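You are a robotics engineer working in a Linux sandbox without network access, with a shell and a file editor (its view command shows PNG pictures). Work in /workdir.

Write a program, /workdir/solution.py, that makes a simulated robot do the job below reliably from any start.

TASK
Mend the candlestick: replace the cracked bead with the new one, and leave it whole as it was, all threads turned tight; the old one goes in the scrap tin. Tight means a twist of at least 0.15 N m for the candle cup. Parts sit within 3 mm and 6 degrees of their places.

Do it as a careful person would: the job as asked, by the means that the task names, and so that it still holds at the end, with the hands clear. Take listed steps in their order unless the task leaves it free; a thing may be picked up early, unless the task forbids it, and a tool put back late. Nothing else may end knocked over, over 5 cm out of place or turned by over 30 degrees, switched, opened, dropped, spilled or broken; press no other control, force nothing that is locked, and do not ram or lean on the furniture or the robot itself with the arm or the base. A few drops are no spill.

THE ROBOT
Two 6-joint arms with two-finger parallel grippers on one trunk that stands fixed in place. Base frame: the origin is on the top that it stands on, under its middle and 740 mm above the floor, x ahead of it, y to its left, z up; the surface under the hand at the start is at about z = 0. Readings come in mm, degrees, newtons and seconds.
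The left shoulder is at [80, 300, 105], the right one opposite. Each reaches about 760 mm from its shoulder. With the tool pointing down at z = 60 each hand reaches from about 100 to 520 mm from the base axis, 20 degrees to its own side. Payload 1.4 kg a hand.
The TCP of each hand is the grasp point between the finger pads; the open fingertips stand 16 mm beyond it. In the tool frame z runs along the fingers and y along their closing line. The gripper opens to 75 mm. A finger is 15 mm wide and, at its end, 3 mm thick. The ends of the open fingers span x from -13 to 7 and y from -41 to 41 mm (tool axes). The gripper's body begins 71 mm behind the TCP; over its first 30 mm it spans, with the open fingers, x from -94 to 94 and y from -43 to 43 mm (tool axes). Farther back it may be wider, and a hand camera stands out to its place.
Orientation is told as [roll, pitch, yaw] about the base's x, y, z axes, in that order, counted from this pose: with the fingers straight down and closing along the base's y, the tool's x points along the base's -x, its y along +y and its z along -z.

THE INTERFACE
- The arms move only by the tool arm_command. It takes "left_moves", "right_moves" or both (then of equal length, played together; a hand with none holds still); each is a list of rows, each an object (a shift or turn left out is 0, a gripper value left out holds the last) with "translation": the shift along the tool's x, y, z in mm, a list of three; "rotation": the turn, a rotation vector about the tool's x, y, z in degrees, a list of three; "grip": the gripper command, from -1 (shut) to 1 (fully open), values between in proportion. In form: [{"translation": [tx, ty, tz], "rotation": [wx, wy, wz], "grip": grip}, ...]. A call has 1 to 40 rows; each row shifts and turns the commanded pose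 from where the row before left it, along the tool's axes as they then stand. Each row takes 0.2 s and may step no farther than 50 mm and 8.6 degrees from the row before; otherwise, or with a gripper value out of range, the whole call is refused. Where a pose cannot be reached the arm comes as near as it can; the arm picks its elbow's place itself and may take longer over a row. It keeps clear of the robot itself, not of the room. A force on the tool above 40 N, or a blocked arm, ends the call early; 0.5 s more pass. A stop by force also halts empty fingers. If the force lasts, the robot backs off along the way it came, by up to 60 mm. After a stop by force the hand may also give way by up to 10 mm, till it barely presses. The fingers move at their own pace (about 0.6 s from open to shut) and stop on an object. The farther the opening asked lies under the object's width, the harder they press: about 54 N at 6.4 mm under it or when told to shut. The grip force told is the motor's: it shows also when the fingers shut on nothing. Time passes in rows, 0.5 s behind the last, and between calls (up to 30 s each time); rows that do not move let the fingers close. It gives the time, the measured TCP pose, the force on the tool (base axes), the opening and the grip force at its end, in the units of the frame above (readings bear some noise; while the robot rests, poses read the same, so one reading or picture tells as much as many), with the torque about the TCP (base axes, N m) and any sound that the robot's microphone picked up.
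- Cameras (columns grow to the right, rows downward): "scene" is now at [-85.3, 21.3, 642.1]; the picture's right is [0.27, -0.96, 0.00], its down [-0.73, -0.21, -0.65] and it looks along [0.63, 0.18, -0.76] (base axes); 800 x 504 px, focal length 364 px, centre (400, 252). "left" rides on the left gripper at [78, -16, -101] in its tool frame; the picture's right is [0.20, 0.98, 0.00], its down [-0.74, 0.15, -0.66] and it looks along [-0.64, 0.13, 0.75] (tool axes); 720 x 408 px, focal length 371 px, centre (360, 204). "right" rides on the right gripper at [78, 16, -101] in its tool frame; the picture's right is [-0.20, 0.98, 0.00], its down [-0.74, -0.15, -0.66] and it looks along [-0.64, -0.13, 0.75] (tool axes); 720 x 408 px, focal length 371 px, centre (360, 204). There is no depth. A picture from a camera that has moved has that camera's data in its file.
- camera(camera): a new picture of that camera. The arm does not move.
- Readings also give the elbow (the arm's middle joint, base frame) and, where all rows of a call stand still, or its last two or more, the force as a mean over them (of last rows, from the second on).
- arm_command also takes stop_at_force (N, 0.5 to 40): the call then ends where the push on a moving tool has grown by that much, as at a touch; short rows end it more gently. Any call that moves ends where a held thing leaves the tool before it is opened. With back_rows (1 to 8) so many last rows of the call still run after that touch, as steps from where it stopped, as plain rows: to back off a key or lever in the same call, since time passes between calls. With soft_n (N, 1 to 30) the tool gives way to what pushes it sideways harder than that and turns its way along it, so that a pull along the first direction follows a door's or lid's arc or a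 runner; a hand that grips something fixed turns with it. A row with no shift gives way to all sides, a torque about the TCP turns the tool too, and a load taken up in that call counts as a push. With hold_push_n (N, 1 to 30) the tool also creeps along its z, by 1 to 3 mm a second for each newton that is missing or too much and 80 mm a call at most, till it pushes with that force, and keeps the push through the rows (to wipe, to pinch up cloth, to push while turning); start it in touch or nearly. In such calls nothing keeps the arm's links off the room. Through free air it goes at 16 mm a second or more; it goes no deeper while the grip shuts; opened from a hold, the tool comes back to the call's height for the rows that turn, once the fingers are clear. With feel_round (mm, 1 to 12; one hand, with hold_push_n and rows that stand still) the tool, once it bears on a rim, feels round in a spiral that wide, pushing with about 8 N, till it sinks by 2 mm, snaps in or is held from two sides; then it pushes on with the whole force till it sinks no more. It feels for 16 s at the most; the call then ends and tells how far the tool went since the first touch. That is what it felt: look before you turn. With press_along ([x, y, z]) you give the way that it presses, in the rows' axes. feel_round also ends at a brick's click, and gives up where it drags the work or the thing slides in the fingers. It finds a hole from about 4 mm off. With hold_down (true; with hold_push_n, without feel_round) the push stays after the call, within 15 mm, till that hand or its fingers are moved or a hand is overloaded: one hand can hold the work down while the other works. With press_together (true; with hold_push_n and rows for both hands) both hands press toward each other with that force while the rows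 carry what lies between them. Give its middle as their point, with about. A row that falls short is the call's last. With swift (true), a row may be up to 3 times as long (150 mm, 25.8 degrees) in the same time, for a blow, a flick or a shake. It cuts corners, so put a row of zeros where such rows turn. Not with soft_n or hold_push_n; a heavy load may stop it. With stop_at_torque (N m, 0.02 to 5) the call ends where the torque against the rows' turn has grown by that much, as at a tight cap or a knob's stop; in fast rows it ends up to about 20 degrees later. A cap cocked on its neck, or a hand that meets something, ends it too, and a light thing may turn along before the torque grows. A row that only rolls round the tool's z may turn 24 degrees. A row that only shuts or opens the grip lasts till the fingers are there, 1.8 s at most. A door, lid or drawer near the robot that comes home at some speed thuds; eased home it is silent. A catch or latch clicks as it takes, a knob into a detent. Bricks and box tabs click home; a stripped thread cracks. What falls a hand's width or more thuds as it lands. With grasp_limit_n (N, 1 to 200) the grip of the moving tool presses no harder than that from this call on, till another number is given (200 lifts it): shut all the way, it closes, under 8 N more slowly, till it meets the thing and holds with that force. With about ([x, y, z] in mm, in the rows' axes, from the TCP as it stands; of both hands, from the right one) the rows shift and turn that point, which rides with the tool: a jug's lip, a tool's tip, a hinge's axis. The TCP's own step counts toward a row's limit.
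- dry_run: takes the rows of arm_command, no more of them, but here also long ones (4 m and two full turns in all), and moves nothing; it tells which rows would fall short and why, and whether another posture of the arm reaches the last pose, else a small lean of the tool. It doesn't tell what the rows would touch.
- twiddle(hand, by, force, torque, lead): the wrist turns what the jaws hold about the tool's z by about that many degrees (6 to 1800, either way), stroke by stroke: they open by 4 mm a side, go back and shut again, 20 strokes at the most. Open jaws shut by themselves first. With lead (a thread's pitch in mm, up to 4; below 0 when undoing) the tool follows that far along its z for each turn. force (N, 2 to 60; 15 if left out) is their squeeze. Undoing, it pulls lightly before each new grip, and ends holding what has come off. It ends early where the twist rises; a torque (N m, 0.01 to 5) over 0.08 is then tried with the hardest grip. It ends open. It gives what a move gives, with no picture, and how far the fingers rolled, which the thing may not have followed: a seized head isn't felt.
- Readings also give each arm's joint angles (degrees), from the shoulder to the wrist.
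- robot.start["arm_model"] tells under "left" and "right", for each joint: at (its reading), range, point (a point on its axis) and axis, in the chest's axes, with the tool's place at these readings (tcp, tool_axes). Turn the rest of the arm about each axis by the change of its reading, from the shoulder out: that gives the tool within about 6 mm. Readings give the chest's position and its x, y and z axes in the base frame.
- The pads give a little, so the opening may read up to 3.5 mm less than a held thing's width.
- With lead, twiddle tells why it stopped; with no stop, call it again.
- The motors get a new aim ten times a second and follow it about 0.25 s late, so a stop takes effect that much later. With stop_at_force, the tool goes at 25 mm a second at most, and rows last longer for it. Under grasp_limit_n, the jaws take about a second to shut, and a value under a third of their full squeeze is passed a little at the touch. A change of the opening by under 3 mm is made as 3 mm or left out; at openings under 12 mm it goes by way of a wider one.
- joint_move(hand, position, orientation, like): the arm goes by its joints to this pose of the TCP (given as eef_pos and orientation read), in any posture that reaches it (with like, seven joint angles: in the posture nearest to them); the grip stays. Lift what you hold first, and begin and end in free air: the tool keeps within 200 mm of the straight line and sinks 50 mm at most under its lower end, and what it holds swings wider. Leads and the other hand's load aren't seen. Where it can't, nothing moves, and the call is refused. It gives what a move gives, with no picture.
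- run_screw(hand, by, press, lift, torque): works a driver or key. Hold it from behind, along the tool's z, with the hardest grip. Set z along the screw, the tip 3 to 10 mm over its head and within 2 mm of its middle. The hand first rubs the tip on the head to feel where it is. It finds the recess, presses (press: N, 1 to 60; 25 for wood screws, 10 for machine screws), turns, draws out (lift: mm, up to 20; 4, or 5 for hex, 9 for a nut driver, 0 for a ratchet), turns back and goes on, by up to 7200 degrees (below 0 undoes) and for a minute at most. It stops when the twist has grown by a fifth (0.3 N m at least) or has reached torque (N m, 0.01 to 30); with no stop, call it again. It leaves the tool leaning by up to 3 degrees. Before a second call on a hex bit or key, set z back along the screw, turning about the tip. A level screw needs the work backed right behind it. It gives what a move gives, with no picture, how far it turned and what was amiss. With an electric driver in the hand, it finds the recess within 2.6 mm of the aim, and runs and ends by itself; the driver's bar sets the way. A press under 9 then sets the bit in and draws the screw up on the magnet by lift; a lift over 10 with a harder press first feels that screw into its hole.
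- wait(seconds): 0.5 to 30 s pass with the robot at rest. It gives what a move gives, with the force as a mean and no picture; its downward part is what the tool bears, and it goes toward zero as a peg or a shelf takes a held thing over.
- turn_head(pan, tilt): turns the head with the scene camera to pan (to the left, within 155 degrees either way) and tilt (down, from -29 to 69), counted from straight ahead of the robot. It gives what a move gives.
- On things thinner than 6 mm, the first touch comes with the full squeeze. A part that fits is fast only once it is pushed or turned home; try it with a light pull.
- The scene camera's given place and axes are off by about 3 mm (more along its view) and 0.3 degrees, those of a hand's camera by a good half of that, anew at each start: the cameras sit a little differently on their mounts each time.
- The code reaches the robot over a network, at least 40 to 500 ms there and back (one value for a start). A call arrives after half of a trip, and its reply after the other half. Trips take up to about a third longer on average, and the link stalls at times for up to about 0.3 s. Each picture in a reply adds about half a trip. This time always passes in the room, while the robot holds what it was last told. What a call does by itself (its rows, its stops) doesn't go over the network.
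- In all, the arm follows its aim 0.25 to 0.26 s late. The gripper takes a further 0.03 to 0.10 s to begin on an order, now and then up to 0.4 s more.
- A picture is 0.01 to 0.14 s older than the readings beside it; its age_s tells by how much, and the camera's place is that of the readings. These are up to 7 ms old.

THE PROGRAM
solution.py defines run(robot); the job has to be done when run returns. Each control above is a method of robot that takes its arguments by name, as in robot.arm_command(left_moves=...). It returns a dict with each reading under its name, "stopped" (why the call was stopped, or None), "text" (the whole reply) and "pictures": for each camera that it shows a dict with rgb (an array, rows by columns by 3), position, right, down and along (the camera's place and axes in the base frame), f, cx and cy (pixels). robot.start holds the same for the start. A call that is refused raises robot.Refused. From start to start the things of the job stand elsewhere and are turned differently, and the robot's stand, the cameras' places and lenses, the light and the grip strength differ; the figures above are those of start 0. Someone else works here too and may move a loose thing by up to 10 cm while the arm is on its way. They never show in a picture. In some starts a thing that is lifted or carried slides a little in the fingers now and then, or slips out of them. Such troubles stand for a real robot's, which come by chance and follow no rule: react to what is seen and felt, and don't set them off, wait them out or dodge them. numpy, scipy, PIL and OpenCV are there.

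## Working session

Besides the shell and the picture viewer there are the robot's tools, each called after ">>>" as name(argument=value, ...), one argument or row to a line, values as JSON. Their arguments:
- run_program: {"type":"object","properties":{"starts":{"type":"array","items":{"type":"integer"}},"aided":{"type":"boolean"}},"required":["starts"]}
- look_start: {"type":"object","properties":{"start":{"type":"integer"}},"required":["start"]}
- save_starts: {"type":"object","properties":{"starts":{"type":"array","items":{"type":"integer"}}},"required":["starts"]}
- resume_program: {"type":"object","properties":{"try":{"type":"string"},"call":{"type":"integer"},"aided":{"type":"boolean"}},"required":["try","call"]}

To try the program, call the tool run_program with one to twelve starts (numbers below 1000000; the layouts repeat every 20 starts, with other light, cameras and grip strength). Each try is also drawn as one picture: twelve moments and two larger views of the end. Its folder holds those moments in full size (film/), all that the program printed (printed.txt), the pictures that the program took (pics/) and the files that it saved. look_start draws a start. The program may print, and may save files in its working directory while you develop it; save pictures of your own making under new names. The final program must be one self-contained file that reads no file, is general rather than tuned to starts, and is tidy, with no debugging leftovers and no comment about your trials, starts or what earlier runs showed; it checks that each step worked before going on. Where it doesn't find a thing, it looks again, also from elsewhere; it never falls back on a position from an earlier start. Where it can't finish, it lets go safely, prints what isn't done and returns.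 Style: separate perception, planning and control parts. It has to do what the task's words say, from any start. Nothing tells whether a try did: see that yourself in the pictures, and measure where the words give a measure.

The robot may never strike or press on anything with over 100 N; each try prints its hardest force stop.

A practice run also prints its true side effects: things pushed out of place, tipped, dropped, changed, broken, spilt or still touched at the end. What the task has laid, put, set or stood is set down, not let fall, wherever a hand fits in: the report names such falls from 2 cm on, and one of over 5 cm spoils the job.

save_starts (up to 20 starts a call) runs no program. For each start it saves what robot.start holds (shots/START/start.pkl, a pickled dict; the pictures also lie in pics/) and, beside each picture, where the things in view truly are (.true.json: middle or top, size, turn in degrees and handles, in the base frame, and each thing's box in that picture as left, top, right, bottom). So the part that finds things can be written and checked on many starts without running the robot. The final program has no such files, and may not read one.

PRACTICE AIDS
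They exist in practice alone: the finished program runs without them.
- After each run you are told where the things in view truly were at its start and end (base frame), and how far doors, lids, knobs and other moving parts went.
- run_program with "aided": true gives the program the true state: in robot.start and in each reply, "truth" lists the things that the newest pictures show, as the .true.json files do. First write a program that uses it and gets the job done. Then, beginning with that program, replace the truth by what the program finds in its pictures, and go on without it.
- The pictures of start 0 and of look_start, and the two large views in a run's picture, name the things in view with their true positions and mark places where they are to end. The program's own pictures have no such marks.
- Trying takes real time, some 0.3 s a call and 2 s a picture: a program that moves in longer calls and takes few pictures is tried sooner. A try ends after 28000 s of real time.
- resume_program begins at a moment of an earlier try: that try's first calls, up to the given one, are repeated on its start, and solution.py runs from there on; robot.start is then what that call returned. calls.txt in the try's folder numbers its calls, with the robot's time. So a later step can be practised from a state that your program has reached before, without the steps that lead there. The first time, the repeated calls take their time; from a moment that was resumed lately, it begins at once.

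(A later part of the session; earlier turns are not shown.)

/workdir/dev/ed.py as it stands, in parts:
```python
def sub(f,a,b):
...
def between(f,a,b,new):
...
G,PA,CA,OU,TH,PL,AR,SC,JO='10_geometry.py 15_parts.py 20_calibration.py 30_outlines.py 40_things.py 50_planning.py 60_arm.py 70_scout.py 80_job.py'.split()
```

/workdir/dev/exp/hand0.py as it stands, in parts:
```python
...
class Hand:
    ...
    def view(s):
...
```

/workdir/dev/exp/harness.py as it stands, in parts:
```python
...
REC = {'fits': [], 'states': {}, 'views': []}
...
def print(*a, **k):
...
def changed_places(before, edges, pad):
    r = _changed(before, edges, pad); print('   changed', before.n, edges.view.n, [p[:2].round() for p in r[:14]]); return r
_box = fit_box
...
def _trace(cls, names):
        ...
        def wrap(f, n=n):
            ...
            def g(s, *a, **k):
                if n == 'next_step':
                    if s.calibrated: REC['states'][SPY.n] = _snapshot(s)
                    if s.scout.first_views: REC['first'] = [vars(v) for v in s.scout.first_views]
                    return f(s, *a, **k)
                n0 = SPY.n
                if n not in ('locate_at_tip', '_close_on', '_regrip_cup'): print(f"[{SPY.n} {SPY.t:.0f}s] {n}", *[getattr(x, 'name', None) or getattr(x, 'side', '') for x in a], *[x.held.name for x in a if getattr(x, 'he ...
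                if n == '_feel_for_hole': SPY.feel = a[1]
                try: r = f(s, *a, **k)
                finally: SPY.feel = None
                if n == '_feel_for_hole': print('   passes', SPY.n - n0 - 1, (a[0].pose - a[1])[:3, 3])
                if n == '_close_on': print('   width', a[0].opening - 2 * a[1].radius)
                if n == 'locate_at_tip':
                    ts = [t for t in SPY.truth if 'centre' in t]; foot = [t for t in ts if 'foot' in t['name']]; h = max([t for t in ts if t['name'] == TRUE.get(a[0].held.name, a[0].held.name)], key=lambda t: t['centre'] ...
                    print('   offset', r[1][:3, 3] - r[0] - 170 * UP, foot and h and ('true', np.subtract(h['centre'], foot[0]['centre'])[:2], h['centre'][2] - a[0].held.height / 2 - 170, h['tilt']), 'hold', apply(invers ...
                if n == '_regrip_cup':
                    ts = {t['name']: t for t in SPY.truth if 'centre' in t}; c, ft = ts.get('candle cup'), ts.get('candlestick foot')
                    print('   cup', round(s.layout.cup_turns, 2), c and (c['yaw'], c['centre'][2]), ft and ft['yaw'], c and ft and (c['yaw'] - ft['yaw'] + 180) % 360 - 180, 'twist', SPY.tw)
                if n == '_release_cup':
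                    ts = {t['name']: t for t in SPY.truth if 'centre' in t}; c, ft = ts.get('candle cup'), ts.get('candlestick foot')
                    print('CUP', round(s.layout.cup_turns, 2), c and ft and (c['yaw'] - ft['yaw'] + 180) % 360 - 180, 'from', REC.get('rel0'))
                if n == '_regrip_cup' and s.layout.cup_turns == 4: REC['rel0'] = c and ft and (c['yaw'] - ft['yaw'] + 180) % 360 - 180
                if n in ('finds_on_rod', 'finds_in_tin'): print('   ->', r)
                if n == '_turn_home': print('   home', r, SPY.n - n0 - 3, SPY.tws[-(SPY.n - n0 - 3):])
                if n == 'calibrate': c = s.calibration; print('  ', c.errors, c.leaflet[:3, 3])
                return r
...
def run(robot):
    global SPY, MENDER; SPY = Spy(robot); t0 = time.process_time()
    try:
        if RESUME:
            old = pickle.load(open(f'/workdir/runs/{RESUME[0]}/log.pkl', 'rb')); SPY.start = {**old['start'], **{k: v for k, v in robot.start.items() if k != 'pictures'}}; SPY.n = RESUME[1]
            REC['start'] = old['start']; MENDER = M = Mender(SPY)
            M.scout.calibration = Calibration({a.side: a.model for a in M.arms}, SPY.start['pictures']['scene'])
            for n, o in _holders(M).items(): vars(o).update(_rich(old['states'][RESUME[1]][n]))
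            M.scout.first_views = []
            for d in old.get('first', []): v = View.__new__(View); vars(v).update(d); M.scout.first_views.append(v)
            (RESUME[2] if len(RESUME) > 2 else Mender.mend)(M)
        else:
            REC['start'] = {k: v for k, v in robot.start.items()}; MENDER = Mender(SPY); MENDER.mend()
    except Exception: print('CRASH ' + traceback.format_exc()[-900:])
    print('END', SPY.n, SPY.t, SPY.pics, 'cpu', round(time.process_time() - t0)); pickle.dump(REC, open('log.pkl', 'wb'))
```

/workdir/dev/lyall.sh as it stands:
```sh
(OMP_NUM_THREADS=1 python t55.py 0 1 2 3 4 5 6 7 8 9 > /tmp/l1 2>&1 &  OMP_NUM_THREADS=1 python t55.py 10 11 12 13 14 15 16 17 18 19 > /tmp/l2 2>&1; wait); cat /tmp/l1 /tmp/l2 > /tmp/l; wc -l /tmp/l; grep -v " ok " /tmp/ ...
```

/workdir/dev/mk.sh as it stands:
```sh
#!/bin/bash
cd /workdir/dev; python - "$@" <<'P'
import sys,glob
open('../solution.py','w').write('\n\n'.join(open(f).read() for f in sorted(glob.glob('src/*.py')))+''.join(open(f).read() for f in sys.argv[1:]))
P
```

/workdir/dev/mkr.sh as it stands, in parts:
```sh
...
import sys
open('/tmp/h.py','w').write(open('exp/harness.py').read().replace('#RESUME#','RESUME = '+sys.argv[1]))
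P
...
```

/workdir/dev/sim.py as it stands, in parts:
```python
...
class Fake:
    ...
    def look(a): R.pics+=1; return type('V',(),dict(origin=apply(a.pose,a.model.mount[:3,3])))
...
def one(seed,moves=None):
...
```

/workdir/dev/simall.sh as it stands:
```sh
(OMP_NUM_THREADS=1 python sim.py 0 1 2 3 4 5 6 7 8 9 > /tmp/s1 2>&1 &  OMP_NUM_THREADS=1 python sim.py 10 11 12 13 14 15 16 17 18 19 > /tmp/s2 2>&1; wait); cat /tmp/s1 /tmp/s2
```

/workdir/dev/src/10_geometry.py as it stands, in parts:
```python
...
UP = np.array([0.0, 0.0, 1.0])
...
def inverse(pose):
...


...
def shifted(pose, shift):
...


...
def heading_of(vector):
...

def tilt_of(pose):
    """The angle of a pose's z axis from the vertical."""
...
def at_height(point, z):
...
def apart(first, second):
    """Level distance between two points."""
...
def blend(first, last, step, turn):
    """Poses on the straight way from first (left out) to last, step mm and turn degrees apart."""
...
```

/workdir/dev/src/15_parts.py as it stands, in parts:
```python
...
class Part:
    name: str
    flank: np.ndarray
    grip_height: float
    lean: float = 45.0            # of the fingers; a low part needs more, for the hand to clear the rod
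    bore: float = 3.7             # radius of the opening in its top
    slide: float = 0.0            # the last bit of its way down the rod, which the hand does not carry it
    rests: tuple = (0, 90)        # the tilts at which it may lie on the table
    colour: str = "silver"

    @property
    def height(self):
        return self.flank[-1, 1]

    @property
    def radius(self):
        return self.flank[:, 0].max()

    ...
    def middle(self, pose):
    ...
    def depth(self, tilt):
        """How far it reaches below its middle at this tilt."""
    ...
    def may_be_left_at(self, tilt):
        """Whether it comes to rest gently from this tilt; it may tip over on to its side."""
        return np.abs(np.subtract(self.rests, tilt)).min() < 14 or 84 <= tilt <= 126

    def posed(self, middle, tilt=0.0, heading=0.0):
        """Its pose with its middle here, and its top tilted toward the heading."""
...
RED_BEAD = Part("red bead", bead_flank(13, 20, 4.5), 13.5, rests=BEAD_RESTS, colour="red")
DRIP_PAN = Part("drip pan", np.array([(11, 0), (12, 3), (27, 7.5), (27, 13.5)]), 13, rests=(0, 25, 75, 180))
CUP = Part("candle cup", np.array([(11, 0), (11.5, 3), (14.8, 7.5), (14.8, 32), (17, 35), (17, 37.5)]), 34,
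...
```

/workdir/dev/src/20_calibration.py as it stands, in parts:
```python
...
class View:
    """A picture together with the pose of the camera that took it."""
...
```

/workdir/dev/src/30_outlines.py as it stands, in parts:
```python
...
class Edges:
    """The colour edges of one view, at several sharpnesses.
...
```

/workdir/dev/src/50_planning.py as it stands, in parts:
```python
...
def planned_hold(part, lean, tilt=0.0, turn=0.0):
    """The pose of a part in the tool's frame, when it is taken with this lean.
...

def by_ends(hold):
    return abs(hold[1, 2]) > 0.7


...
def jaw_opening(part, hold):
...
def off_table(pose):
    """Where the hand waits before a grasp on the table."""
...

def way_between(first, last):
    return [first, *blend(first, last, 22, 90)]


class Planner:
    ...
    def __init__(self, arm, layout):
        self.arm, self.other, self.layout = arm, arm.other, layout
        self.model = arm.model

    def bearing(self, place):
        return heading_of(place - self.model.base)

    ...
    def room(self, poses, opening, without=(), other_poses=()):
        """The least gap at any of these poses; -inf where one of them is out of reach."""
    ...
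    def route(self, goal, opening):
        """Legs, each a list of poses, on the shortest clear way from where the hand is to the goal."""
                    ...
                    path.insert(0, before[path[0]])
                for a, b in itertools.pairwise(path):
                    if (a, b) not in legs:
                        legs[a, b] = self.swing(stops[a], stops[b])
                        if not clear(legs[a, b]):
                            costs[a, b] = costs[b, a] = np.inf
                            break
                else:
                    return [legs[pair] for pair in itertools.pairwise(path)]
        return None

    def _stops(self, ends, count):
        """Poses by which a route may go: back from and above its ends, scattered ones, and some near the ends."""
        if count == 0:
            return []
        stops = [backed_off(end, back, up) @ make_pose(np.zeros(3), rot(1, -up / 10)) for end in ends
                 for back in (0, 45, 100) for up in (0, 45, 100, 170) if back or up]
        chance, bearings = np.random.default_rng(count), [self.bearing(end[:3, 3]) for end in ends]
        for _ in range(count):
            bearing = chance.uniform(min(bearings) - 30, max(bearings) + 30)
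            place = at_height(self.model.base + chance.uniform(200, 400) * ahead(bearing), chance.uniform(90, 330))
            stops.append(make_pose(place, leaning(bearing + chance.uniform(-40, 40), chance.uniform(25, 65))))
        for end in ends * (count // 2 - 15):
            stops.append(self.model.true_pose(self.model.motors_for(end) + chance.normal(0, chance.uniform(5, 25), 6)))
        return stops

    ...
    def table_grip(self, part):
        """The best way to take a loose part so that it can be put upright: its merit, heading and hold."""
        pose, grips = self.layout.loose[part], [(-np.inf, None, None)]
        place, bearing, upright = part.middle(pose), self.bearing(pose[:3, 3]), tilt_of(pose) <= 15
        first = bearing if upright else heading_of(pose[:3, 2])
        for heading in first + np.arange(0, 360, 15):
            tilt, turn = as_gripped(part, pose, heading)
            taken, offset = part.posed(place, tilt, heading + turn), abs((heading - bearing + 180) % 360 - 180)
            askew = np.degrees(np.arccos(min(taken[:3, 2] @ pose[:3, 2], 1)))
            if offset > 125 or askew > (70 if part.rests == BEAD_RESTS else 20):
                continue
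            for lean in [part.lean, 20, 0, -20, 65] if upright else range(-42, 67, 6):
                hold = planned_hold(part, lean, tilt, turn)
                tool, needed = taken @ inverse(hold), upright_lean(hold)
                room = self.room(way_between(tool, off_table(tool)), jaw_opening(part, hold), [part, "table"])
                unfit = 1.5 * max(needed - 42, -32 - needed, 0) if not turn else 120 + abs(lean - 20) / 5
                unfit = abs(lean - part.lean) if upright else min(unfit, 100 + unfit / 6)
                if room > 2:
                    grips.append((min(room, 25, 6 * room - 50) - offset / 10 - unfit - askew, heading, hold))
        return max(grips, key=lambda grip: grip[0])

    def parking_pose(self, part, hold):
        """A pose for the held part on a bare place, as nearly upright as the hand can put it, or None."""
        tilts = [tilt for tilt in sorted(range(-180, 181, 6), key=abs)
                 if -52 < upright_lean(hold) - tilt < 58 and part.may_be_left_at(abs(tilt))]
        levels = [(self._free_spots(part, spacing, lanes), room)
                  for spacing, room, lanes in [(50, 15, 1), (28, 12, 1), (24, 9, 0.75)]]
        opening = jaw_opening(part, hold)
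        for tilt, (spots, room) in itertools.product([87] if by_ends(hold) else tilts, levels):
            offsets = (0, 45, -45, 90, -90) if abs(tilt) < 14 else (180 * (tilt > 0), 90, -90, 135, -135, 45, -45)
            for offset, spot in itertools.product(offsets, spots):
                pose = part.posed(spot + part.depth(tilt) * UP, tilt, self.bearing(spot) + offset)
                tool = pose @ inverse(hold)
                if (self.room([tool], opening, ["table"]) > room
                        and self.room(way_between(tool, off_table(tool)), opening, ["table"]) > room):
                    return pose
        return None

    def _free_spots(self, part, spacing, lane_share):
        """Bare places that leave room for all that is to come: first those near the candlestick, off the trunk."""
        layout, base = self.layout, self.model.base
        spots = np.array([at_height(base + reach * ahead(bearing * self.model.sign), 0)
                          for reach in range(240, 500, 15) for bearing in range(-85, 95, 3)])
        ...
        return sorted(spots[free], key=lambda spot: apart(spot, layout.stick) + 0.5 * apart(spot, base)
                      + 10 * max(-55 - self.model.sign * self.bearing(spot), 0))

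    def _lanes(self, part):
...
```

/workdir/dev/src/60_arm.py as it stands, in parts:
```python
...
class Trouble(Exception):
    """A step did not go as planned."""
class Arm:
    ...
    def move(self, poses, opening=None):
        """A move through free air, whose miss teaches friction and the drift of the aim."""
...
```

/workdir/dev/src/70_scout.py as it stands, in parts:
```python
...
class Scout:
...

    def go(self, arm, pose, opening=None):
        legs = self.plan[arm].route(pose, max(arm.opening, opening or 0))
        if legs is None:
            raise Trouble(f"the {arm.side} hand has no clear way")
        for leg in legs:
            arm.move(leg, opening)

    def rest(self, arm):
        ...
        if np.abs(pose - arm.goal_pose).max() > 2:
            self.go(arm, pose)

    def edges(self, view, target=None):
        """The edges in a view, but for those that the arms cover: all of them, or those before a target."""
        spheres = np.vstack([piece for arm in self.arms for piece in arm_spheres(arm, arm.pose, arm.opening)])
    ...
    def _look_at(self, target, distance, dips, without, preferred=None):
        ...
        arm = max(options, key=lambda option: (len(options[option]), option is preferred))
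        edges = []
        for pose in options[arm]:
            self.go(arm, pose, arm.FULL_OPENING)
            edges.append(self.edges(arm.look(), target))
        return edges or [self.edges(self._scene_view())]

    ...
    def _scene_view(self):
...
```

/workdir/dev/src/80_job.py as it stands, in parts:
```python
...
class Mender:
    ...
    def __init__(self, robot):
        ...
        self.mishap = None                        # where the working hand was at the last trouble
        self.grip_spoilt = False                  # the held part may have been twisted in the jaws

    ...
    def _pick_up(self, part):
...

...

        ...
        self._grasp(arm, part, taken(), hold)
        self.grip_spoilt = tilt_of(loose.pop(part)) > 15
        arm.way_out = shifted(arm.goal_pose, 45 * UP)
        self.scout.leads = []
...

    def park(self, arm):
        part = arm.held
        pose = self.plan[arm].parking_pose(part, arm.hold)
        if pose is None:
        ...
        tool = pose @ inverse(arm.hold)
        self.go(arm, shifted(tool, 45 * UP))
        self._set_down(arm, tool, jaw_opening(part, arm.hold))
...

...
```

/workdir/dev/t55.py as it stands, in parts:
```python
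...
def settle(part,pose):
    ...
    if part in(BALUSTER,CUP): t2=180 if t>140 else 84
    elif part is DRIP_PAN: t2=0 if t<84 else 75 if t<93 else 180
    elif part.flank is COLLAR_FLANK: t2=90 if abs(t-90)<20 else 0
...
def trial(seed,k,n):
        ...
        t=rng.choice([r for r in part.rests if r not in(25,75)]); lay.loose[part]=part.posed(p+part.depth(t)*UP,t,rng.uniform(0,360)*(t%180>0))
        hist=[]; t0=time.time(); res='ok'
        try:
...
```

```bash
cd /workdir/dev; cat ed.py; cat > /tmp/e.py <<'P'
from ed import *
sub(PA,'''    colour: str = "silver"
''','''    tipping: float = 126.0        # the greatest tilt from which it does not fall on its head
    colour: str = "silver"
''')
sub(PA,"or 84 <= tilt <= 126","or 84 <= tilt <= self.tipping")
sub(PA,'''DRIP_PAN = Part("drip pan", np.array([(11, 0), (12, 3), (27, 7.5), (27, 13.5)]), 13, rests=(0, 25, 75, 180))''',
'''DRIP_PAN = Part("drip pan", np.array([(11, 0), (12, 3), (27, 7.5), (27, 13.5)]), 13, rests=(0, 25, 75, 180),
                tipping=92)''')
sub(PL,'''def way_between(first, last):
    return [first, *blend(first, last, 22, 90)]
''','''def lifted(pose):
    """Where the hand is after it has taken a part from the table, and before it sets one down."""
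    return shifted(pose, 45 * UP)


def way_between(first, last):
    return [first, *blend(first, last, 22, 90)]


def ways_at_table(pose):
    return [*way_between(pose, off_table(pose)), lifted(pose)]
''')
sub(PL,"room = self.room(way_between(tool, off_table(tool)), jaw_opening(part, hold), [part, \"table\"])",
       "room = self.room(ways_at_table(tool), jaw_opening(part, hold), [part, \"table\"])")
sub(PL,'''                unfit = abs(lean - part.lean) if upright else min(unfit, 100 + unfit / 6)
''','''                unfit = abs(lean - part.lean) if upright else min(unfit, 100 + unfit / 6)
                unfit += 40 * (abs(needed) - 42 > part.tipping and not turn)
''')
sub(PL,'''                if (self.room([tool], opening, ["table"]) > room
                        and self.room(way_between(tool, off_table(tool)), opening, ["table"]) > room):
                    return pose
        return None
''','''                trials = [[tool], ways_at_table(tool), ways_at_table(next_grip(part, pose, tool))]
                if all(self.room(poses, opening, ["table"]) > room for poses in trials):
                    return pose
        return None
''')
sub(JO,"arm.way_out = shifted(arm.goal_pose, 45 * UP)","arm.way_out = lifted(arm.goal_pose)")
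sub(JO,"self.go(arm, shifted(tool, 45 * UP))","self.go(arm, lifted(tool))")
P
PYTHONPATH=. python /tmp/e.py
```

```text
def sub(f,a,b):
    f='/workdir/dev/src/'+f; s=open(f).read(); assert s.count(a)==1,(f,a,s.count(a)); open(f,'w').write(s.replace(a,b))
def between(f,a,b,new):
    f='/workdir/dev/src/'+f; s=open(f).read(); i=s.index(a); j=s.index(b,i) if b else len(s); open(f,'w').write(s[:i]+new+s[j:])
G,PA,CA,OU,TH,PL,AR,SC,JO='10_geometry.py 15_parts.py 20_calibration.py 30_outlines.py 40_things.py 50_planning.py 60_arm.py 70_scout.py 80_job.py'.split()
```

```bash
cd /workdir/dev; cat > /tmp/e.py <<'P'
from ed import *
sub(PL,"ways_at_table(next_grip(part, pose, tool))]","ways_at_table(next_grip(part, pose))]")
sub(PL,'''def by_ends(hold):''','''def next_grip(part, pose):
    """The tool pose for taking up a part that was left in this pose; if it lies, from the side of its top."""
    if tilt_of(pose) < 15:
        return pose @ inverse(planned_hold(part, part.lean))
    lying = part.posed(at_height(part.middle(pose), part.depth(90)), -90, heading_of(-pose[:3, 2]))
    return lying @ inverse(planned_hold(part, 42, -90))


def by_ends(hold):''')
sub(PL,'''        self.model = arm.model

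    def bearing''','''        self.model = arm.model
        self.trail = []                           # the stops of the last routes, which lead out of tight corners

    def bearing''')
sub(PL,'''                else:
                    return [legs[pair] for pair in itertools.pairwise(path)]''','''                else:
                    self.trail = self.trail[-8:] + [stops[n] for n in path[:-1]]
                    return [legs[pair] for pair in itertools.pairwise(path)]''')
sub(PL,'''        chance, bearings = np.random''','''        stops += self.trail
        chance, bearings = np.random''')
sub(PL,'"""Poses by which a route may go: back from and above its ends, scattered ones, and some near the ends."""','"""Poses by which a route may go: back from and above its ends, earlier ones, and scattered ones."""')
sub(SC,'''    def go(self, arm, pose, opening=None):
        legs = self.plan[arm].route(pose, max(arm.opening, opening or 0))
        if legs is None:
            raise Trouble(f"the {arm.side} hand has no clear way")
        for leg in legs:
            arm.move(leg, opening)
''','''    def gets_to(self, arm, pose, opening=None):
        """Takes the hand to a pose if there is a clear way, and tells whether there was one."""
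        legs = self.plan[arm].route(pose, max(arm.opening, opening or 0))
        for leg in legs or []:
            arm.move(leg, opening)
        return legs is not None

    def go(self, arm, pose, opening=None):
        if not self.gets_to(arm, pose, opening):
            raise Trouble(f"the {arm.side} hand has no clear way")
''')
sub(SC,'''        edges = []
        for pose in options[arm]:
            self.go(arm, pose, arm.FULL_OPENING)
            edges.append(self.edges(arm.look(), target))
''','''        edges = [self.edges(arm.look(), target) for pose in options[arm] if self.gets_to(arm, pose, arm.FULL_OPENING)]
''')
sub(SC,'''                self.go(arm, pose)
                yield arm.look()
                yield self._scene_view()
''','''                if self.gets_to(arm, pose):
                    yield arm.look()
                    yield self._scene_view()
''')
P
PYTHONPATH=. python /tmp/e.py; sed -i 's/t2=0 if t<84 else 75 if t<93 else 180/t2=0 if t<87 else 90 if t<99 else 180/' t55.py;  bash simall.sh | cut -c1-60 | paste - - ; bash lyall.sh
```

```text
0 [310. 150.] ok 415 3350 53 few 0 [('stroke', 100), 107, 10	1 [226. -52.] ok 436 3439 53 few 0 [('stroke', 100), 111, 11
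2 [193. 152.] ok 422 3491 49 few 0 [('stroke', 100), 227, 11	3 [127. 107.] ok 455 3753 51 few 1 [('stroke', 90), 257, 257
4 [243.  39.] ok 415 3268 53 few 0 [('stroke', 100), 107, 10	5 [313. 192.] ok 416 3382 53 few 0 [('stroke', 100), 106, 11
6 [342. 126.] ok 415 3318 53 few 0 [('stroke', 100), 108, 10	7 [318. 116.] ok 411 3358 53 few 0 [('stroke', 100), 104, 10
8 [206. 147.] ok 424 3492 49 few 0 [('stroke', 100), 108, 10	9 [168.  94.] ok 412 3541 49 few 0 [('stroke', 100), 242, 24
10 [179.  68.] ok 445 3674 57 few 0 [('stroke', 100), 240, 2	11 [202.  73.] ok 435 3555 53 few 0 [('stroke', 100), 232, 2
12 [235.  59.] ok 429 3376 52 few 1 [('stroke', 100), 103, 1	13 [342. 137.] ok 413 3329 53 few 0 [('stroke', 100), 107, 1
14 [294. 161.] ok 426 3438 53 few 0 [('stroke', 100), 104, 1	15 [179.   0.] ok 453 3327 53 few 0 [('stroke', 80), 117, 11
16 [384. 106.] ok 419 3367 52 few 1 [('stroke', 100), 112, 1	17 [280.  71.] ok 414 3295 53 few 0 [('stroke', 100), 105, 1
18 [390.  93.] ok 410 3276 52 few 1 [('stroke', 100), 112, 1	19 [322.  50.] ok 433 3380 56 few 1 [('stroke', 100), 107, 1
Still running in the background as job /tmp/bash_jobs.1000/6fd3875a361a (pid 11215).
```

```bash
cd /workdir/dev; python - <<'P'
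s=open('exp/harness.py').read()
s=s.replace("print('   changed', before.n, edges.view.n,","print('   changed', before.view.n, edges.view.n,")
s=s.replace("if s.scout.first_views: REC['first'] = [vars(v) for v in s.scout.first_views]","if s.scout.first_views: REC['first'] = [(vars(e.view), e.hidden, e.taken) for e in s.scout.first_views]")
s=s.replace("for d in old.get('first', []): v = View.__new__(View); vars(v).update(d); M.scout.first_views.append(v)","for d, h, t in old.get('first', []): v = View.__new__(View); vars(v).update(d); M.scout.first_views.append(Edges(v, h, t))")
open('exp/harness.py','w').write(s)
P
cat exp/drops.py; cat lg.sh; cat src/20_calibration.py
```

```text
# ---- practice only: let the held part fall in the middle of some carries
_send = Arm._send
DROP = dict(n=0, at=None, rng=None, last=None)
def _dropping_send(s, commands, opening=None, **options):
    if DROP['rng'] is None:
        DROP['rng'] = np.random.default_rng(int(abs(SPY.start['left_eef_pos'][0]) * 1000 + abs(SPY.start['pictures']['scene']['f']) * 100) + DROP.get('salt', 0))
        DROP['at'] = sorted(DROP['rng'].choice(15, DROP.get('count', 3), replace=False))
    names = [sys._getframe(k).f_code.co_name for k in range(1, 6)]
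    if s.held and 'go' in names and names[4] != 'rest' and 'rest' not in names and len(commands) > 5 and s.hold is not DROP['last']:
        DROP['last'] = s.hold; DROP['n'] += 1
        if DROP['n'] - 1 in DROP['at']:
            k = int(DROP['rng'].integers(2, len(commands) - 1)); goal = commands[k]
            rows = []
            _send(s, commands[:k], opening, **options)
            w = s.opening; s._call([{'grip': s._grip_value(w + 8)}]); s._call([{'grip': s._grip_value(w - 10)}])
            name = TRUE.get(s.held.name, s.held.name); r = SPY.camera(camera='scene')
            print('DROP', s.held.name, s.pose[:3, 3].round(), [(t['centre'], t['tilt']) for t in r.get('truth') or [] if t['name'] == name])
            s.held = None; s._start_afresh(); raise Trouble('dropped')
    return _send(s, commands, opening, **options)
Arm._send = _dropping_send
#!/bin/bash
# lg.sh RUN [pattern]: compact log
grep -E "^\[|Trouble|>>|!!|passes|offset${2:+|$2}" /workdir/runs/$1/log.txt | cut -c1-150 | awk '/^\[/{l=$0; next} {if(l)print l; l=""; print}'
# ======================================================================================
# Perception, part 1: pictures, and the calibration of the arms on the printed leaflet.
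# ======================================================================================

# Only where the search for the leaflet begins.
LEAFLET_ABOUT = make_pose((555, 60, 130), rot(1, 30) @ np.array([[0, 0, 1], [-1, 0, 0], [0, -1, 0]]))


class View:
    """A picture together with the pose of the camera that took it."""

    def __init__(self, picture, pose=None):
        self.rgb = np.ascontiguousarray(picture["rgb"], np.uint8)
        self.pose = read_camera_pose(picture) if pose is None else pose
        self.focal = picture["f"]
        self.centre = np.array([picture["cx"], picture["cy"]]) - 0.5
        self.size = np.array(self.rgb.shape[1::-1])

    @property
    def origin(self):
        return self.pose[:3, 3]

    def project(self, points):
        local = apply(inverse(self.pose), points)
        return self.centre + self.focal * local[..., :2] / np.maximum(local[..., 2:], 1.0)

    def rays(self, pixels):
        flat = (np.asarray(pixels, float) - self.centre) / self.focal
        return np.concatenate([flat, np.ones_like(flat[..., :1])], axis=-1) @ self.pose[:3, :3].T

    def on_level(self, pixels, z):
        rays = self.rays(pixels)
        return self.origin + rays * (z - self.origin[2]) / np.minimum(rays[..., 2:], -1e-3)

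    def shows(self, pixels, margin=2):
        return np.all((pixels >= margin) & (pixels < self.size - margin), axis=-1)

    def homography(self, plane):
        """From the x, y of a plane, given as a pose whose axes may be scaled, to pixels."""
        lens = np.array([[self.focal, 0, self.centre[0]], [0, self.focal, self.centre[1]], [0, 0, 1]])
        return lens @ (inverse(self.pose) @ plane)[:3][:, [0, 1, 3]]


def map_points(homography, points):
    mapped = np.c_[points, np.ones(len(points))] @ homography.T
    return mapped[:, :2] / mapped[:, 2:]


class Calibration:
    """Bundle adjustment of both arms' errors on the print of the leaflet, which is flat.

    The leaflet's pose has x to its right, y down its face and z into it.
    """

    SCALE = 1.4                                   # px for each mm of a straightened picture
    PATCH, SEARCH = 12, 6
    PLAY = np.array([0.06, 0.03, 0.03, 0.04, 0.1, 0.05])
    ARM_PRIOR = np.array([3, 1, 1, 5, 5, 5] + [15, 15, 8] + [0.5] * 3 + [0.2] * 3, float)
    SCENE_PRIOR = np.array([3, 3, 3, 0.3, 0.3, 0.3])
    OPEN_FINGERTIPS = np.array([[5.5, -39, 14.7], [5.5, 39, 14.7]])

    def __init__(self, arms, scene_picture):
        self.arms = arms
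        self.scene = View(scene_picture)
        self.told_scene = self.scene.pose.copy()
        self.shots = []
        self.play = np.zeros((0, 6))
        self.mounts = {side: arm.told_mount for side, arm in arms.items()}
        self.errors = {side: np.zeros(15) for side in arms}
        self.scene_error = np.zeros(6)
        self.leaflet = LEAFLET_ABOUT.copy()
        self.marks = np.zeros((0, 2))

    def add(self, side, motors, picture):
        self.shots.append((side, motors, View(picture)))
        self.play = np.vstack([self.play, np.zeros(6)])
        self._pose_views()

    def views(self):
        return [view for _, _, view in self.shots] + [self.scene]

    def locate_cameras(self):
        """Places each hand's camera by the fingertips, which stand still in all its pictures."""
        for side, arm in self.arms.items():
            views = [view for shot_side, _, view in self.shots if shot_side == side]
            red = cv2.GaussianBlur(np.median([view.rgb[..., 0] for view in views], axis=0), (0, 0), 0.7)
            view = copy.copy(views[0])
            view.pose = arm.told_mount
            tips = [dark_tip(red, pixel) for pixel in view.project(self.OPEN_FINGERTIPS)]
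            place = crossing(self.OPEN_FINGERTIPS, view.rays(tips))
            if np.linalg.norm(place - view.origin) < 8:
                self.mounts[side] = make_pose(place, view.pose[:3, :3])
        self._pose_views()

    def locate_leaflet(self):
        """A first fit, on features that the hands' pictures share with the scene picture."""
        half_size = np.array([520, 260])
        sift = cv2.SIFT_create(contrastThreshold=0.02)
        features = []
        for view in self.views():
            grey, usable, to_view = self._straighten(view, half_size, 1.0)
            keys, codes = sift.detectAndCompute(grey, usable)
            features.append((np.float32([key.pt for key in keys]), codes, to_view))
        places, codes, to_scene = features.pop()
        sightings = []
        for index, (own_places, own_codes, to_view) in enumerate(features):
            if len(own_places) < 10 or len(places) < 10:
                continue
            pairs = np.array([(best.queryIdx, best.trainIdx) for best, second
                              in cv2.BFMatcher().knnMatch(codes, own_codes, 2)
                              if best.distance < 0.8 * second.distance])
            if len(pairs) < 12:
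                continue
            _, agree = cv2.findHomography(places[pairs[:, 0]], own_places[pairs[:, 1]], cv2.RANSAC, 3.0)
            if agree is not None and agree.sum() >= 12:
                pairs = pairs[agree[:, 0] > 0]
                pixels = map_points(to_view, own_places[pairs[:, 1]])
                sightings += [(index, mark, *pixel) for mark, pixel in zip(pairs[:, 0], pixels)]
        if len({sighting[0] for sighting in sightings}) < 3:
            return False
        sightings = np.array(sightings)
        used, sightings[:, 1] = np.unique(sightings[:, 1].astype(int), return_inverse=True)
        in_scene = np.c_[np.full(len(used), len(self.shots)), np.arange(len(used)),
                         map_points(to_scene, places[used])]
        self.marks = places[used].astype(float) - half_size
        self._adjust(np.vstack([sightings, in_scene]), noise=0.7, rounds=14)
        middle = np.percentile(self.marks, [3, 97], axis=0).mean(axis=0)
        self.leaflet = self.leaflet @ make_pose([*middle, 0])
        self.marks -= middle
        return True

    def refine(self):
        """A fine fit on patches of print; gives how many pictures of each hand agree with it."""
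        half_size = np.array([230, 170])
        flats = [self._straighten(view, half_size, self.SCALE) for view in self.views()]
        details = [self._detail(grey) for grey, _, _ in flats]
        weights = np.array([usable for _, usable, _ in flats], np.float32)
        template = (np.array(details) * weights).sum(axis=0) / np.maximum(weights.sum(axis=0), 1)
        edge = self.PATCH + self.SEARCH
        inner = np.zeros(template.shape, np.uint8)
        inner[edge:-edge, edge:-edge] = weights.sum(axis=0)[edge:-edge, edge:-edge] >= 3
        corners = cv2.goodFeaturesToTrack(template, 180, 0.02, 14, mask=inner, blockSize=7)
        if corners is None:
            return {side: 0 for side in self.arms}
        corners = corners[:, 0].round().astype(int)
        sightings = []
        for index, ((_, usable, to_view), detail) in enumerate(zip(flats, details)):
            for mark, corner in enumerate(corners):
                place = self._match_patch(template, detail, usable, corner)
                if place is not None:
                    sightings.append((index, mark, *map_points(to_view, place[None])[0]))
        sightings = np.array(sightings)
        self.marks = corners / self.SCALE - half_size
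        misses = self._adjust(sightings, noise=0.2, rounds=6)
        counts = np.bincount(sightings[misses < 0.5, 0].astype(int), minlength=len(flats))
        return {side: sum(count >= 25 for count, shot in zip(counts, self.shots) if shot[0] == side)
                for side in self.arms}

    def scene_view(self, picture):
        """A scene picture, with the camera's place corrected as it was for the calibration."""
        return View(picture, read_camera_pose(picture) @ inverse(self.told_scene) @ self.scene.pose)

    def lower_world(self, height):
        """Shifts all that was calibrated, so that a level at this height comes to z = 0."""
        for errors in self.errors.values():
            errors[8] -= height
        self.scene_error[:3] -= height * self.told_scene[2, :3]
        self.leaflet = shifted(self.leaflet, -height * UP)
        self._pose_views()

    def _straighten(self, view, half_size, scale):
        """The picture as seen square on the leaflet, where it is usable, and the way back."""
        plane = self.leaflet @ make_pose([*-half_size, 0], np.eye(3) / scale)
        to_view, size = view.homography(plane), tuple(int(n) for n in 2 * half_size * scale)
        grey = cv2.warpPerspective(cv2.cvtColor(view.rgb, cv2.COLOR_RGB2GRAY), to_view, size,
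                                   flags=cv2.WARP_INVERSE_MAP | cv2.INTER_CUBIC)
        block = np.ones((int(11 * scale),) * 2, np.uint8)
        dark = cv2.GaussianBlur(grey, (0, 0), 2) < 0.35 * np.percentile(view.rgb, 90)
        hidden = cv2.dilate(cv2.morphologyEx(dark.astype(np.uint8), cv2.MORPH_OPEN, block), block)
        return grey, 1 - hidden, to_view

    @staticmethod
    def _detail(grey):
        grey = grey.astype(np.float32) + 5
        return cv2.GaussianBlur(grey, (0, 0), 0.8) / cv2.GaussianBlur(grey, (0, 0), 6)

    def _match_patch(self, template, detail, usable, corner):
        (x, y), r, w = corner, self.PATCH, self.PATCH + self.SEARCH
        window = np.s_[y - w:y + w + 1, x - w:x + w + 1]
        if not usable[window].all():
            return None
        score = cv2.matchTemplate(detail[window], template[y - r:y + r + 1, x - r:x + r + 1],
                                  cv2.TM_CCOEFF_NORMED)
        row, column = np.unravel_index(score.argmax(), score.shape)
        if score[row, column] < 0.7 or not 0 < min(row, column) <= max(row, column) < 2 * self.SEARCH:
            return None
        fine = [peak_shift(*score[row, column - 1:column + 2]), peak_shift(*score[row - 1:row + 2, column])]
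        return corner + np.array([column, row]) - self.SEARCH + fine

    def _pose_views(self):
        """Sets each camera by the present estimate.

        Gives for each view the unknowns that it hangs on, and the shift and turn they give it.
        """
        first = {side: 15 * n for n, side in enumerate(self.arms)}
        for side, arm in self.arms.items():
            errors = self.errors[side]
            arm.zero_errors, arm.base_error = errors[:6], errors[6:9]
            arm.mount = self.mounts[side] @ make_pose(errors[9:12], from_rotvec(errors[12:]))
        links = []
        for index, (side, motors, view) in enumerate(self.shots):
            arm = self.arms[side]
            tool, axes, points = arm.chain(arm.link_angles(motors) + self.play[index])
            view.pose = shifted(tool, arm.base_error) @ arm.mount
            turns = np.radians(axes)
            joints = np.c_[np.cross(turns, view.origin - arm.base_error - points), turns].T
            effect = np.hstack([joints, np.eye(6, 3), own_motion(view.pose), joints])
            links.append((np.r_[first[side] + np.arange(15), 36 + 6 * index + np.arange(6)], effect))
        self.scene.pose = self.told_scene @ make_pose(self.scene_error[:3], from_rotvec(self.scene_error[3:]))
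        return links + [(30 + np.arange(6), own_motion(self.scene.pose))]

    def _adjust(self, sightings, noise, rounds):
        """Gauss-Newton on rows of (view, mark, column, row); gives each row's miss in pixels."""
        priors = np.r_[self.ARM_PRIOR, self.ARM_PRIOR, self.SCENE_PRIOR, np.tile(self.PLAY, len(self.shots))]
        plane_at, marks_at = len(priors), len(priors) + 3
        stiffness = np.r_[priors ** -2.0, 1e-4, 1e-2, 1e-2, np.full(self.marks.size, 1e-4)]
        misses = np.zeros(len(sightings))
        for count in range(rounds):
            state = np.r_[np.concatenate(list(self.errors.values())), self.scene_error, self.play.ravel()]
            normal, slope = np.diag(stiffness), np.zeros(len(stiffness))
            slope[:plane_at] = state * stiffness[:plane_at]
            trust = noise * max(2.0, 4.0 ** (rounds / 2 - count))
            for index, (view, (columns, effect)) in enumerate(zip(self.views(), self._pose_views())):
                rows = np.flatnonzero(sightings[:, 0] == index)
                marks = sightings[rows, 1].astype(int)
                flat = self.marks[marks]
                points = apply(self.leaflet, np.c_[flat, np.zeros(len(flat))])
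                miss = view.project(points) - sightings[rows, 2:]
                misses[rows] = np.linalg.norm(miss, axis=1)
                by_point = pixel_slopes(view, points)
                by_camera = np.concatenate([-by_point, np.cross(by_point, (points - view.origin)[:, None])], 2)
                by_leaflet = by_point @ self.leaflet[:3, :3]
                lift = np.c_[np.ones(len(flat)), np.radians(flat[:, 1]), -np.radians(flat[:, 0])]
                values = np.concatenate([by_camera @ effect, by_leaflet[..., 2:] * lift[:, None],
                                         by_leaflet[..., :2]], axis=2)
                where = np.c_[np.tile(np.r_[columns, plane_at + np.arange(3)], (len(marks), 1)),
                              marks_at + 2 * marks, marks_at + 2 * marks + 1]
                root = 1 / noise / np.sqrt(1 + (misses[rows] / trust) ** 2)
                jacobian = sparse.csr_matrix(
                    ((values * root[:, None, None]).ravel(), np.repeat(where, 2, axis=0).ravel(),
                     np.arange(2 * len(marks) + 1) * where.shape[1]), shape=(2 * len(marks), len(slope)))
                normal += (jacobian.T @ jacobian).toarray()
                slope += jacobian.T @ (miss * root[:, None]).ravel()
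            step = -np.linalg.solve(normal, slope)
            state += step[:plane_at]
            self.errors = dict(zip(self.arms, state[:30].reshape(2, 15)))
            self.scene_error, self.play = state[30:36], state[36:].reshape(-1, 6)
            depth, *tilts = step[plane_at:marks_at]
            self.leaflet = self.leaflet @ make_pose([0, 0, depth], from_rotvec([*tilts, 0]))
            self.marks = self.marks + step[marks_at:].reshape(-1, 2)
        self._pose_views()
        return misses


def dark_tip(grey, near):
    """The topmost point of the dark wedge at this pixel."""
    x, y = near.round().astype(int) - 25
    window = cv2.resize(grey[y:y + 50, x:x + 50], None, fx=8, fy=8, interpolation=cv2.INTER_CUBIC)
    labels, _ = ndimage.label(window <= np.percentile(window, [3, 70]).mean())
    rows, columns = np.nonzero(labels == np.bincount(labels[labels > 0]).argmax())
    return (np.array([columns[rows < rows.min() + 24].mean(), rows.min()]) + 0.5) / 8 - 0.5 + (x, y)


def own_motion(pose):
    """Shift (mm) and turn (radians) in the base's axes for unit steps along a pose's own axes."""
    motion = np.zeros((6, 6))
    motion[:3, :3], motion[3:, 3:] = pose[:3, :3], np.radians(pose[:3, :3])
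    return motion


def pixel_slopes(view, points):
    """How each point's pixel moves as the point moves: one 2 x 3 matrix a point."""
    local = apply(inverse(view.pose), points)
    slopes = np.zeros((len(local), 2, 3))
    slopes[:, 0, 0] = slopes[:, 1, 1] = 1
    slopes[:, :, 2] = -local[:, :2] / local[:, 2:]
    return view.focal / local[:, 2, None, None] * slopes @ view.pose[:3, :3].T


def peak_shift(before, top, after):
    """Where the parabola through three evenly spaced values peaks, counted from the middle one."""
    return 0.5 * (before - after) / np.minimum(before - 2 * top + after, -1e-9)
```

```bash
cd /workdir/dev; cat /tmp/l1 /tmp/l2 | wc -l; cat /tmp/l1 /tmp/l2 | grep -v " ok " | cut -c1-170; cat /tmp/l1 /tmp/l2 | grep "drip_pan 180"; cat /tmp/l1 /tmp/l2 | awk '$NF>30' | cut -c1-150
```

```text
32
0 drip_pan 180 [431.  59.] gap 104 LOOP 16 r-132 168 r-132 168 r-132 168 r-132 168 r-132 168 r-132 168 r-132 168 r-132 168 336
0 new_bead 90 [316. 265.] gap 40 LOOP 16 l78 36 l-30 30 l-30 30 l-30 30 l-30 30 l-30 30 l-30 30 l-30 30 224
0 drip_pan 180 [303.  52.] gap 51 LOOP 16 r-132 168 r-132 168 r-132 168 r-132 168 r-132 168 r-132 168 r-132 168 r-132 168 356
12 drip_pan 180 [381. 171.] gap 52 LOOP 16 r-132 168 r-132 168 r-132 168 r-132 168 r-132 168 r-132 168 r-132 168 r-132 168 362
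12 drip_pan 180 [379. 247.] gap 102 LOOP 16 l-132 168 l-132 168 l-132 168 l-132 168 l-132 168 l-132 168 l-132 168 l-132 168 274
12 lower_collar 90 [267. 224.] gap 64 LOOP 16 l78 78 l-48 78 l-48 78 l-48 78 l-48 78 l-48 78 l-48 78 l-48 78 167
0 drip_pan 180 [431.  59.] gap 104 LOOP 16 r-132 168 r-132 168 r-132 168 r-132 168 r-132 168 r-132 168 r-132 168 r-132 168 336
0 drip_pan 180 [303.  52.] gap 51 LOOP 16 r-132 168 r-132 168 r-132 168 r-132 168 r-132 168 r-132 168 r-132 168 r-132 168 356
12 drip_pan 180 [381. 171.] gap 52 LOOP 16 r-132 168 r-132 168 r-132 168 r-132 168 r-132 168 r-132 168 r-132 168 r-132 168 362
12 drip_pan 180 [379. 247.] gap 102 LOOP 16 l-132 168 l-132 168 l-132 168 l-132 168 l-132 168 l-132 168 l-132 168 l-132 168 274
0 drip_pan 180 [431.  59.] gap 104 LOOP 16 r-132 168 r-132 168 r-132 168 r-132 168 r-132 168 r-132 168 r-132 168 r-132 168 336
0 new_bead 90 [316. 265.] gap 40 LOOP 16 l78 36 l-30 30 l-30 30 l-30 30 l-30 30 l-30 30 l-30 30 l-30 30 224
0 drip_pan 180 [303.  52.] gap 51 LOOP 16 r-132 168 r-132 168 r-132 168 r-132 168 r-132 168 r-132 168 r-132 168 r-132 168 356
1 candle_cup 180 [306.  48.] gap 81 ok 5 l-138 114 l-42 0 l45 111
10 candle_cup 180 [236. 167.] gap 67 ok 5 l-150 126 l-42 0 l45 116
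12 drip_pan 180 [381. 171.] gap 52 LOOP 16 r-132 168 r-132 168 r-132 168 r-132 168 r-132 168 r-132 168 r-132 168 r-132 168 362
12 drip_pan 180 [379. 247.] gap 102 LOOP 16 l-132 168 l-132 168 l-132 168 l-132 168 l-132 168 l-132 168 l-132 168 l-132 168 274
12 lower_collar 90 [267. 224.] gap 64 LOOP 16 l78 78 l-48 78 l-48 78 l-48 78 l-48 78 l-48 78 l-48 78 l-48 78 167
```

```bash
kill -- -$(cat /tmp/bash_jobs.1000/6fd3875a361a/pid); cd /workdir/dev; cat > /tmp/e.py <<'P'
from ed import *
between(PL,'def next_grip','def by_ends','')
sub(PL,'''                trials = [[tool], ways_at_table(tool), ways_at_table(next_grip(part, pose))]
                if all(self.room(poses, opening, ["table"]) > room for poses in trials):
''','''                if all(self.room(poses, opening, ["table"]) > room for poses in ([tool], ways_at_table(tool))):
''')
sub(PL,'''    def parking_pose(self, part, hold):
        """A pose for the held part on a bare place, as nearly upright as the hand can put it, or None."""''','''    def parking_pose(self, part, hold, used):
        """A pose for the held part, as nearly upright as can be, on a bare place if possible not among the used."""''')
sub(PL,"levels = [(self._free_spots(part, spacing, lanes), room)","levels = [(self._free_spots(part, spacing, lanes, used), room)")
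sub(PL,"def _free_spots(self, part, spacing, lane_share):","def _free_spots(self, part, spacing, lane_share, used):")
sub(PL,'''                      + 10 * max(-55 - self.model.sign * self.bearing(spot), 0))''','''                      + 10 * max(-55 - self.model.sign * self.bearing(spot), 0)
                      + 300 * sum(apart(spot, place) < 70 for place in used))''')
sub(JO,'''        self.grip_spoilt = False                  # the held''','''        self.taken_from = {}                      # for each part, the places from which it has been picked up
        self.grip_spoilt = False                  # the held''')
sub(JO,'''        self.grip_spoilt = tilt_of(loose.pop(part)) > 15
''','''        self.taken_from.setdefault(part, []).append(part.middle(loose[part]))
        self.grip_spoilt = tilt_of(loose.pop(part)) > 15
''')
sub(JO,"parking_pose(part, arm.hold)","parking_pose(part, arm.hold, self.taken_from.get(part, []))")
P
PYTHONPATH=. python /tmp/e.py; sed -i 's/hist=\[\]; t0/M.taken_from={}; hist=[]; t0/' t55.py; timeout 560 bash lyall.sh
```

```text
(no output)
```

```bash
cd /workdir/dev; pgrep -fa t55 | head; cat /tmp/l1 /tmp/l2 | wc -l; cat /tmp/l1 /tmp/l2 | grep -v " ok " | cut -c1-170; cat /tmp/l1 /tmp/l2 | grep "drip_pan 180"; cat /tmp/l1 /tmp/l2 | awk '$NF>30' | cut -c1-150
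```

```text
142
0 drip_pan 180 [431.  59.] gap 104 ok 5 r-132 90 r48 0 l45 15
0 drip_pan 180 [303.  52.] gap 51 ok 5 r-132 90 r48 0 l45 16
1 drip_pan 180 [314. -29.] gap 44 ok 7 l-132 90 lE 87 l72 24 l45 21
2 drip_pan 180 [296. 153.] gap 46 ok 5 r-132 90 r48 0 l45 17
12 drip_pan 180 [381. 171.] gap 52 ok 5 r-132 90 r48 0 r45 21
12 drip_pan 180 [379. 247.] gap 102 ok 5 l-132 90 l60 0 l45 19
13 drip_pan 180 [341.  58.] gap 32 ok 5 r-132 90 r48 0 l45 18
14 drip_pan 180 [296.  85.] gap 29 ok 5 r-132 90 r48 0 l45 19
15 drip_pan 180 [259. -19.] gap 35 ok 5 l-132 90 l48 0 l45 16
15 lower_collar 90 [231.  78.] gap 29 ok 9 r-84 78 r-66 78 r-54 78 r-48 0 l45 37
17 baluster 180 [396.  18.] gap 80 ok 5 r-138 102 r48 0 l45 35
```

```bash
cd /workdir/dev; cp -r src bak/src_046; ./mk.sh exp/harness.py exp/drops.py; python -c "import ast;ast.parse(open('../solution.py').read())"
```

```text
(no output)
```

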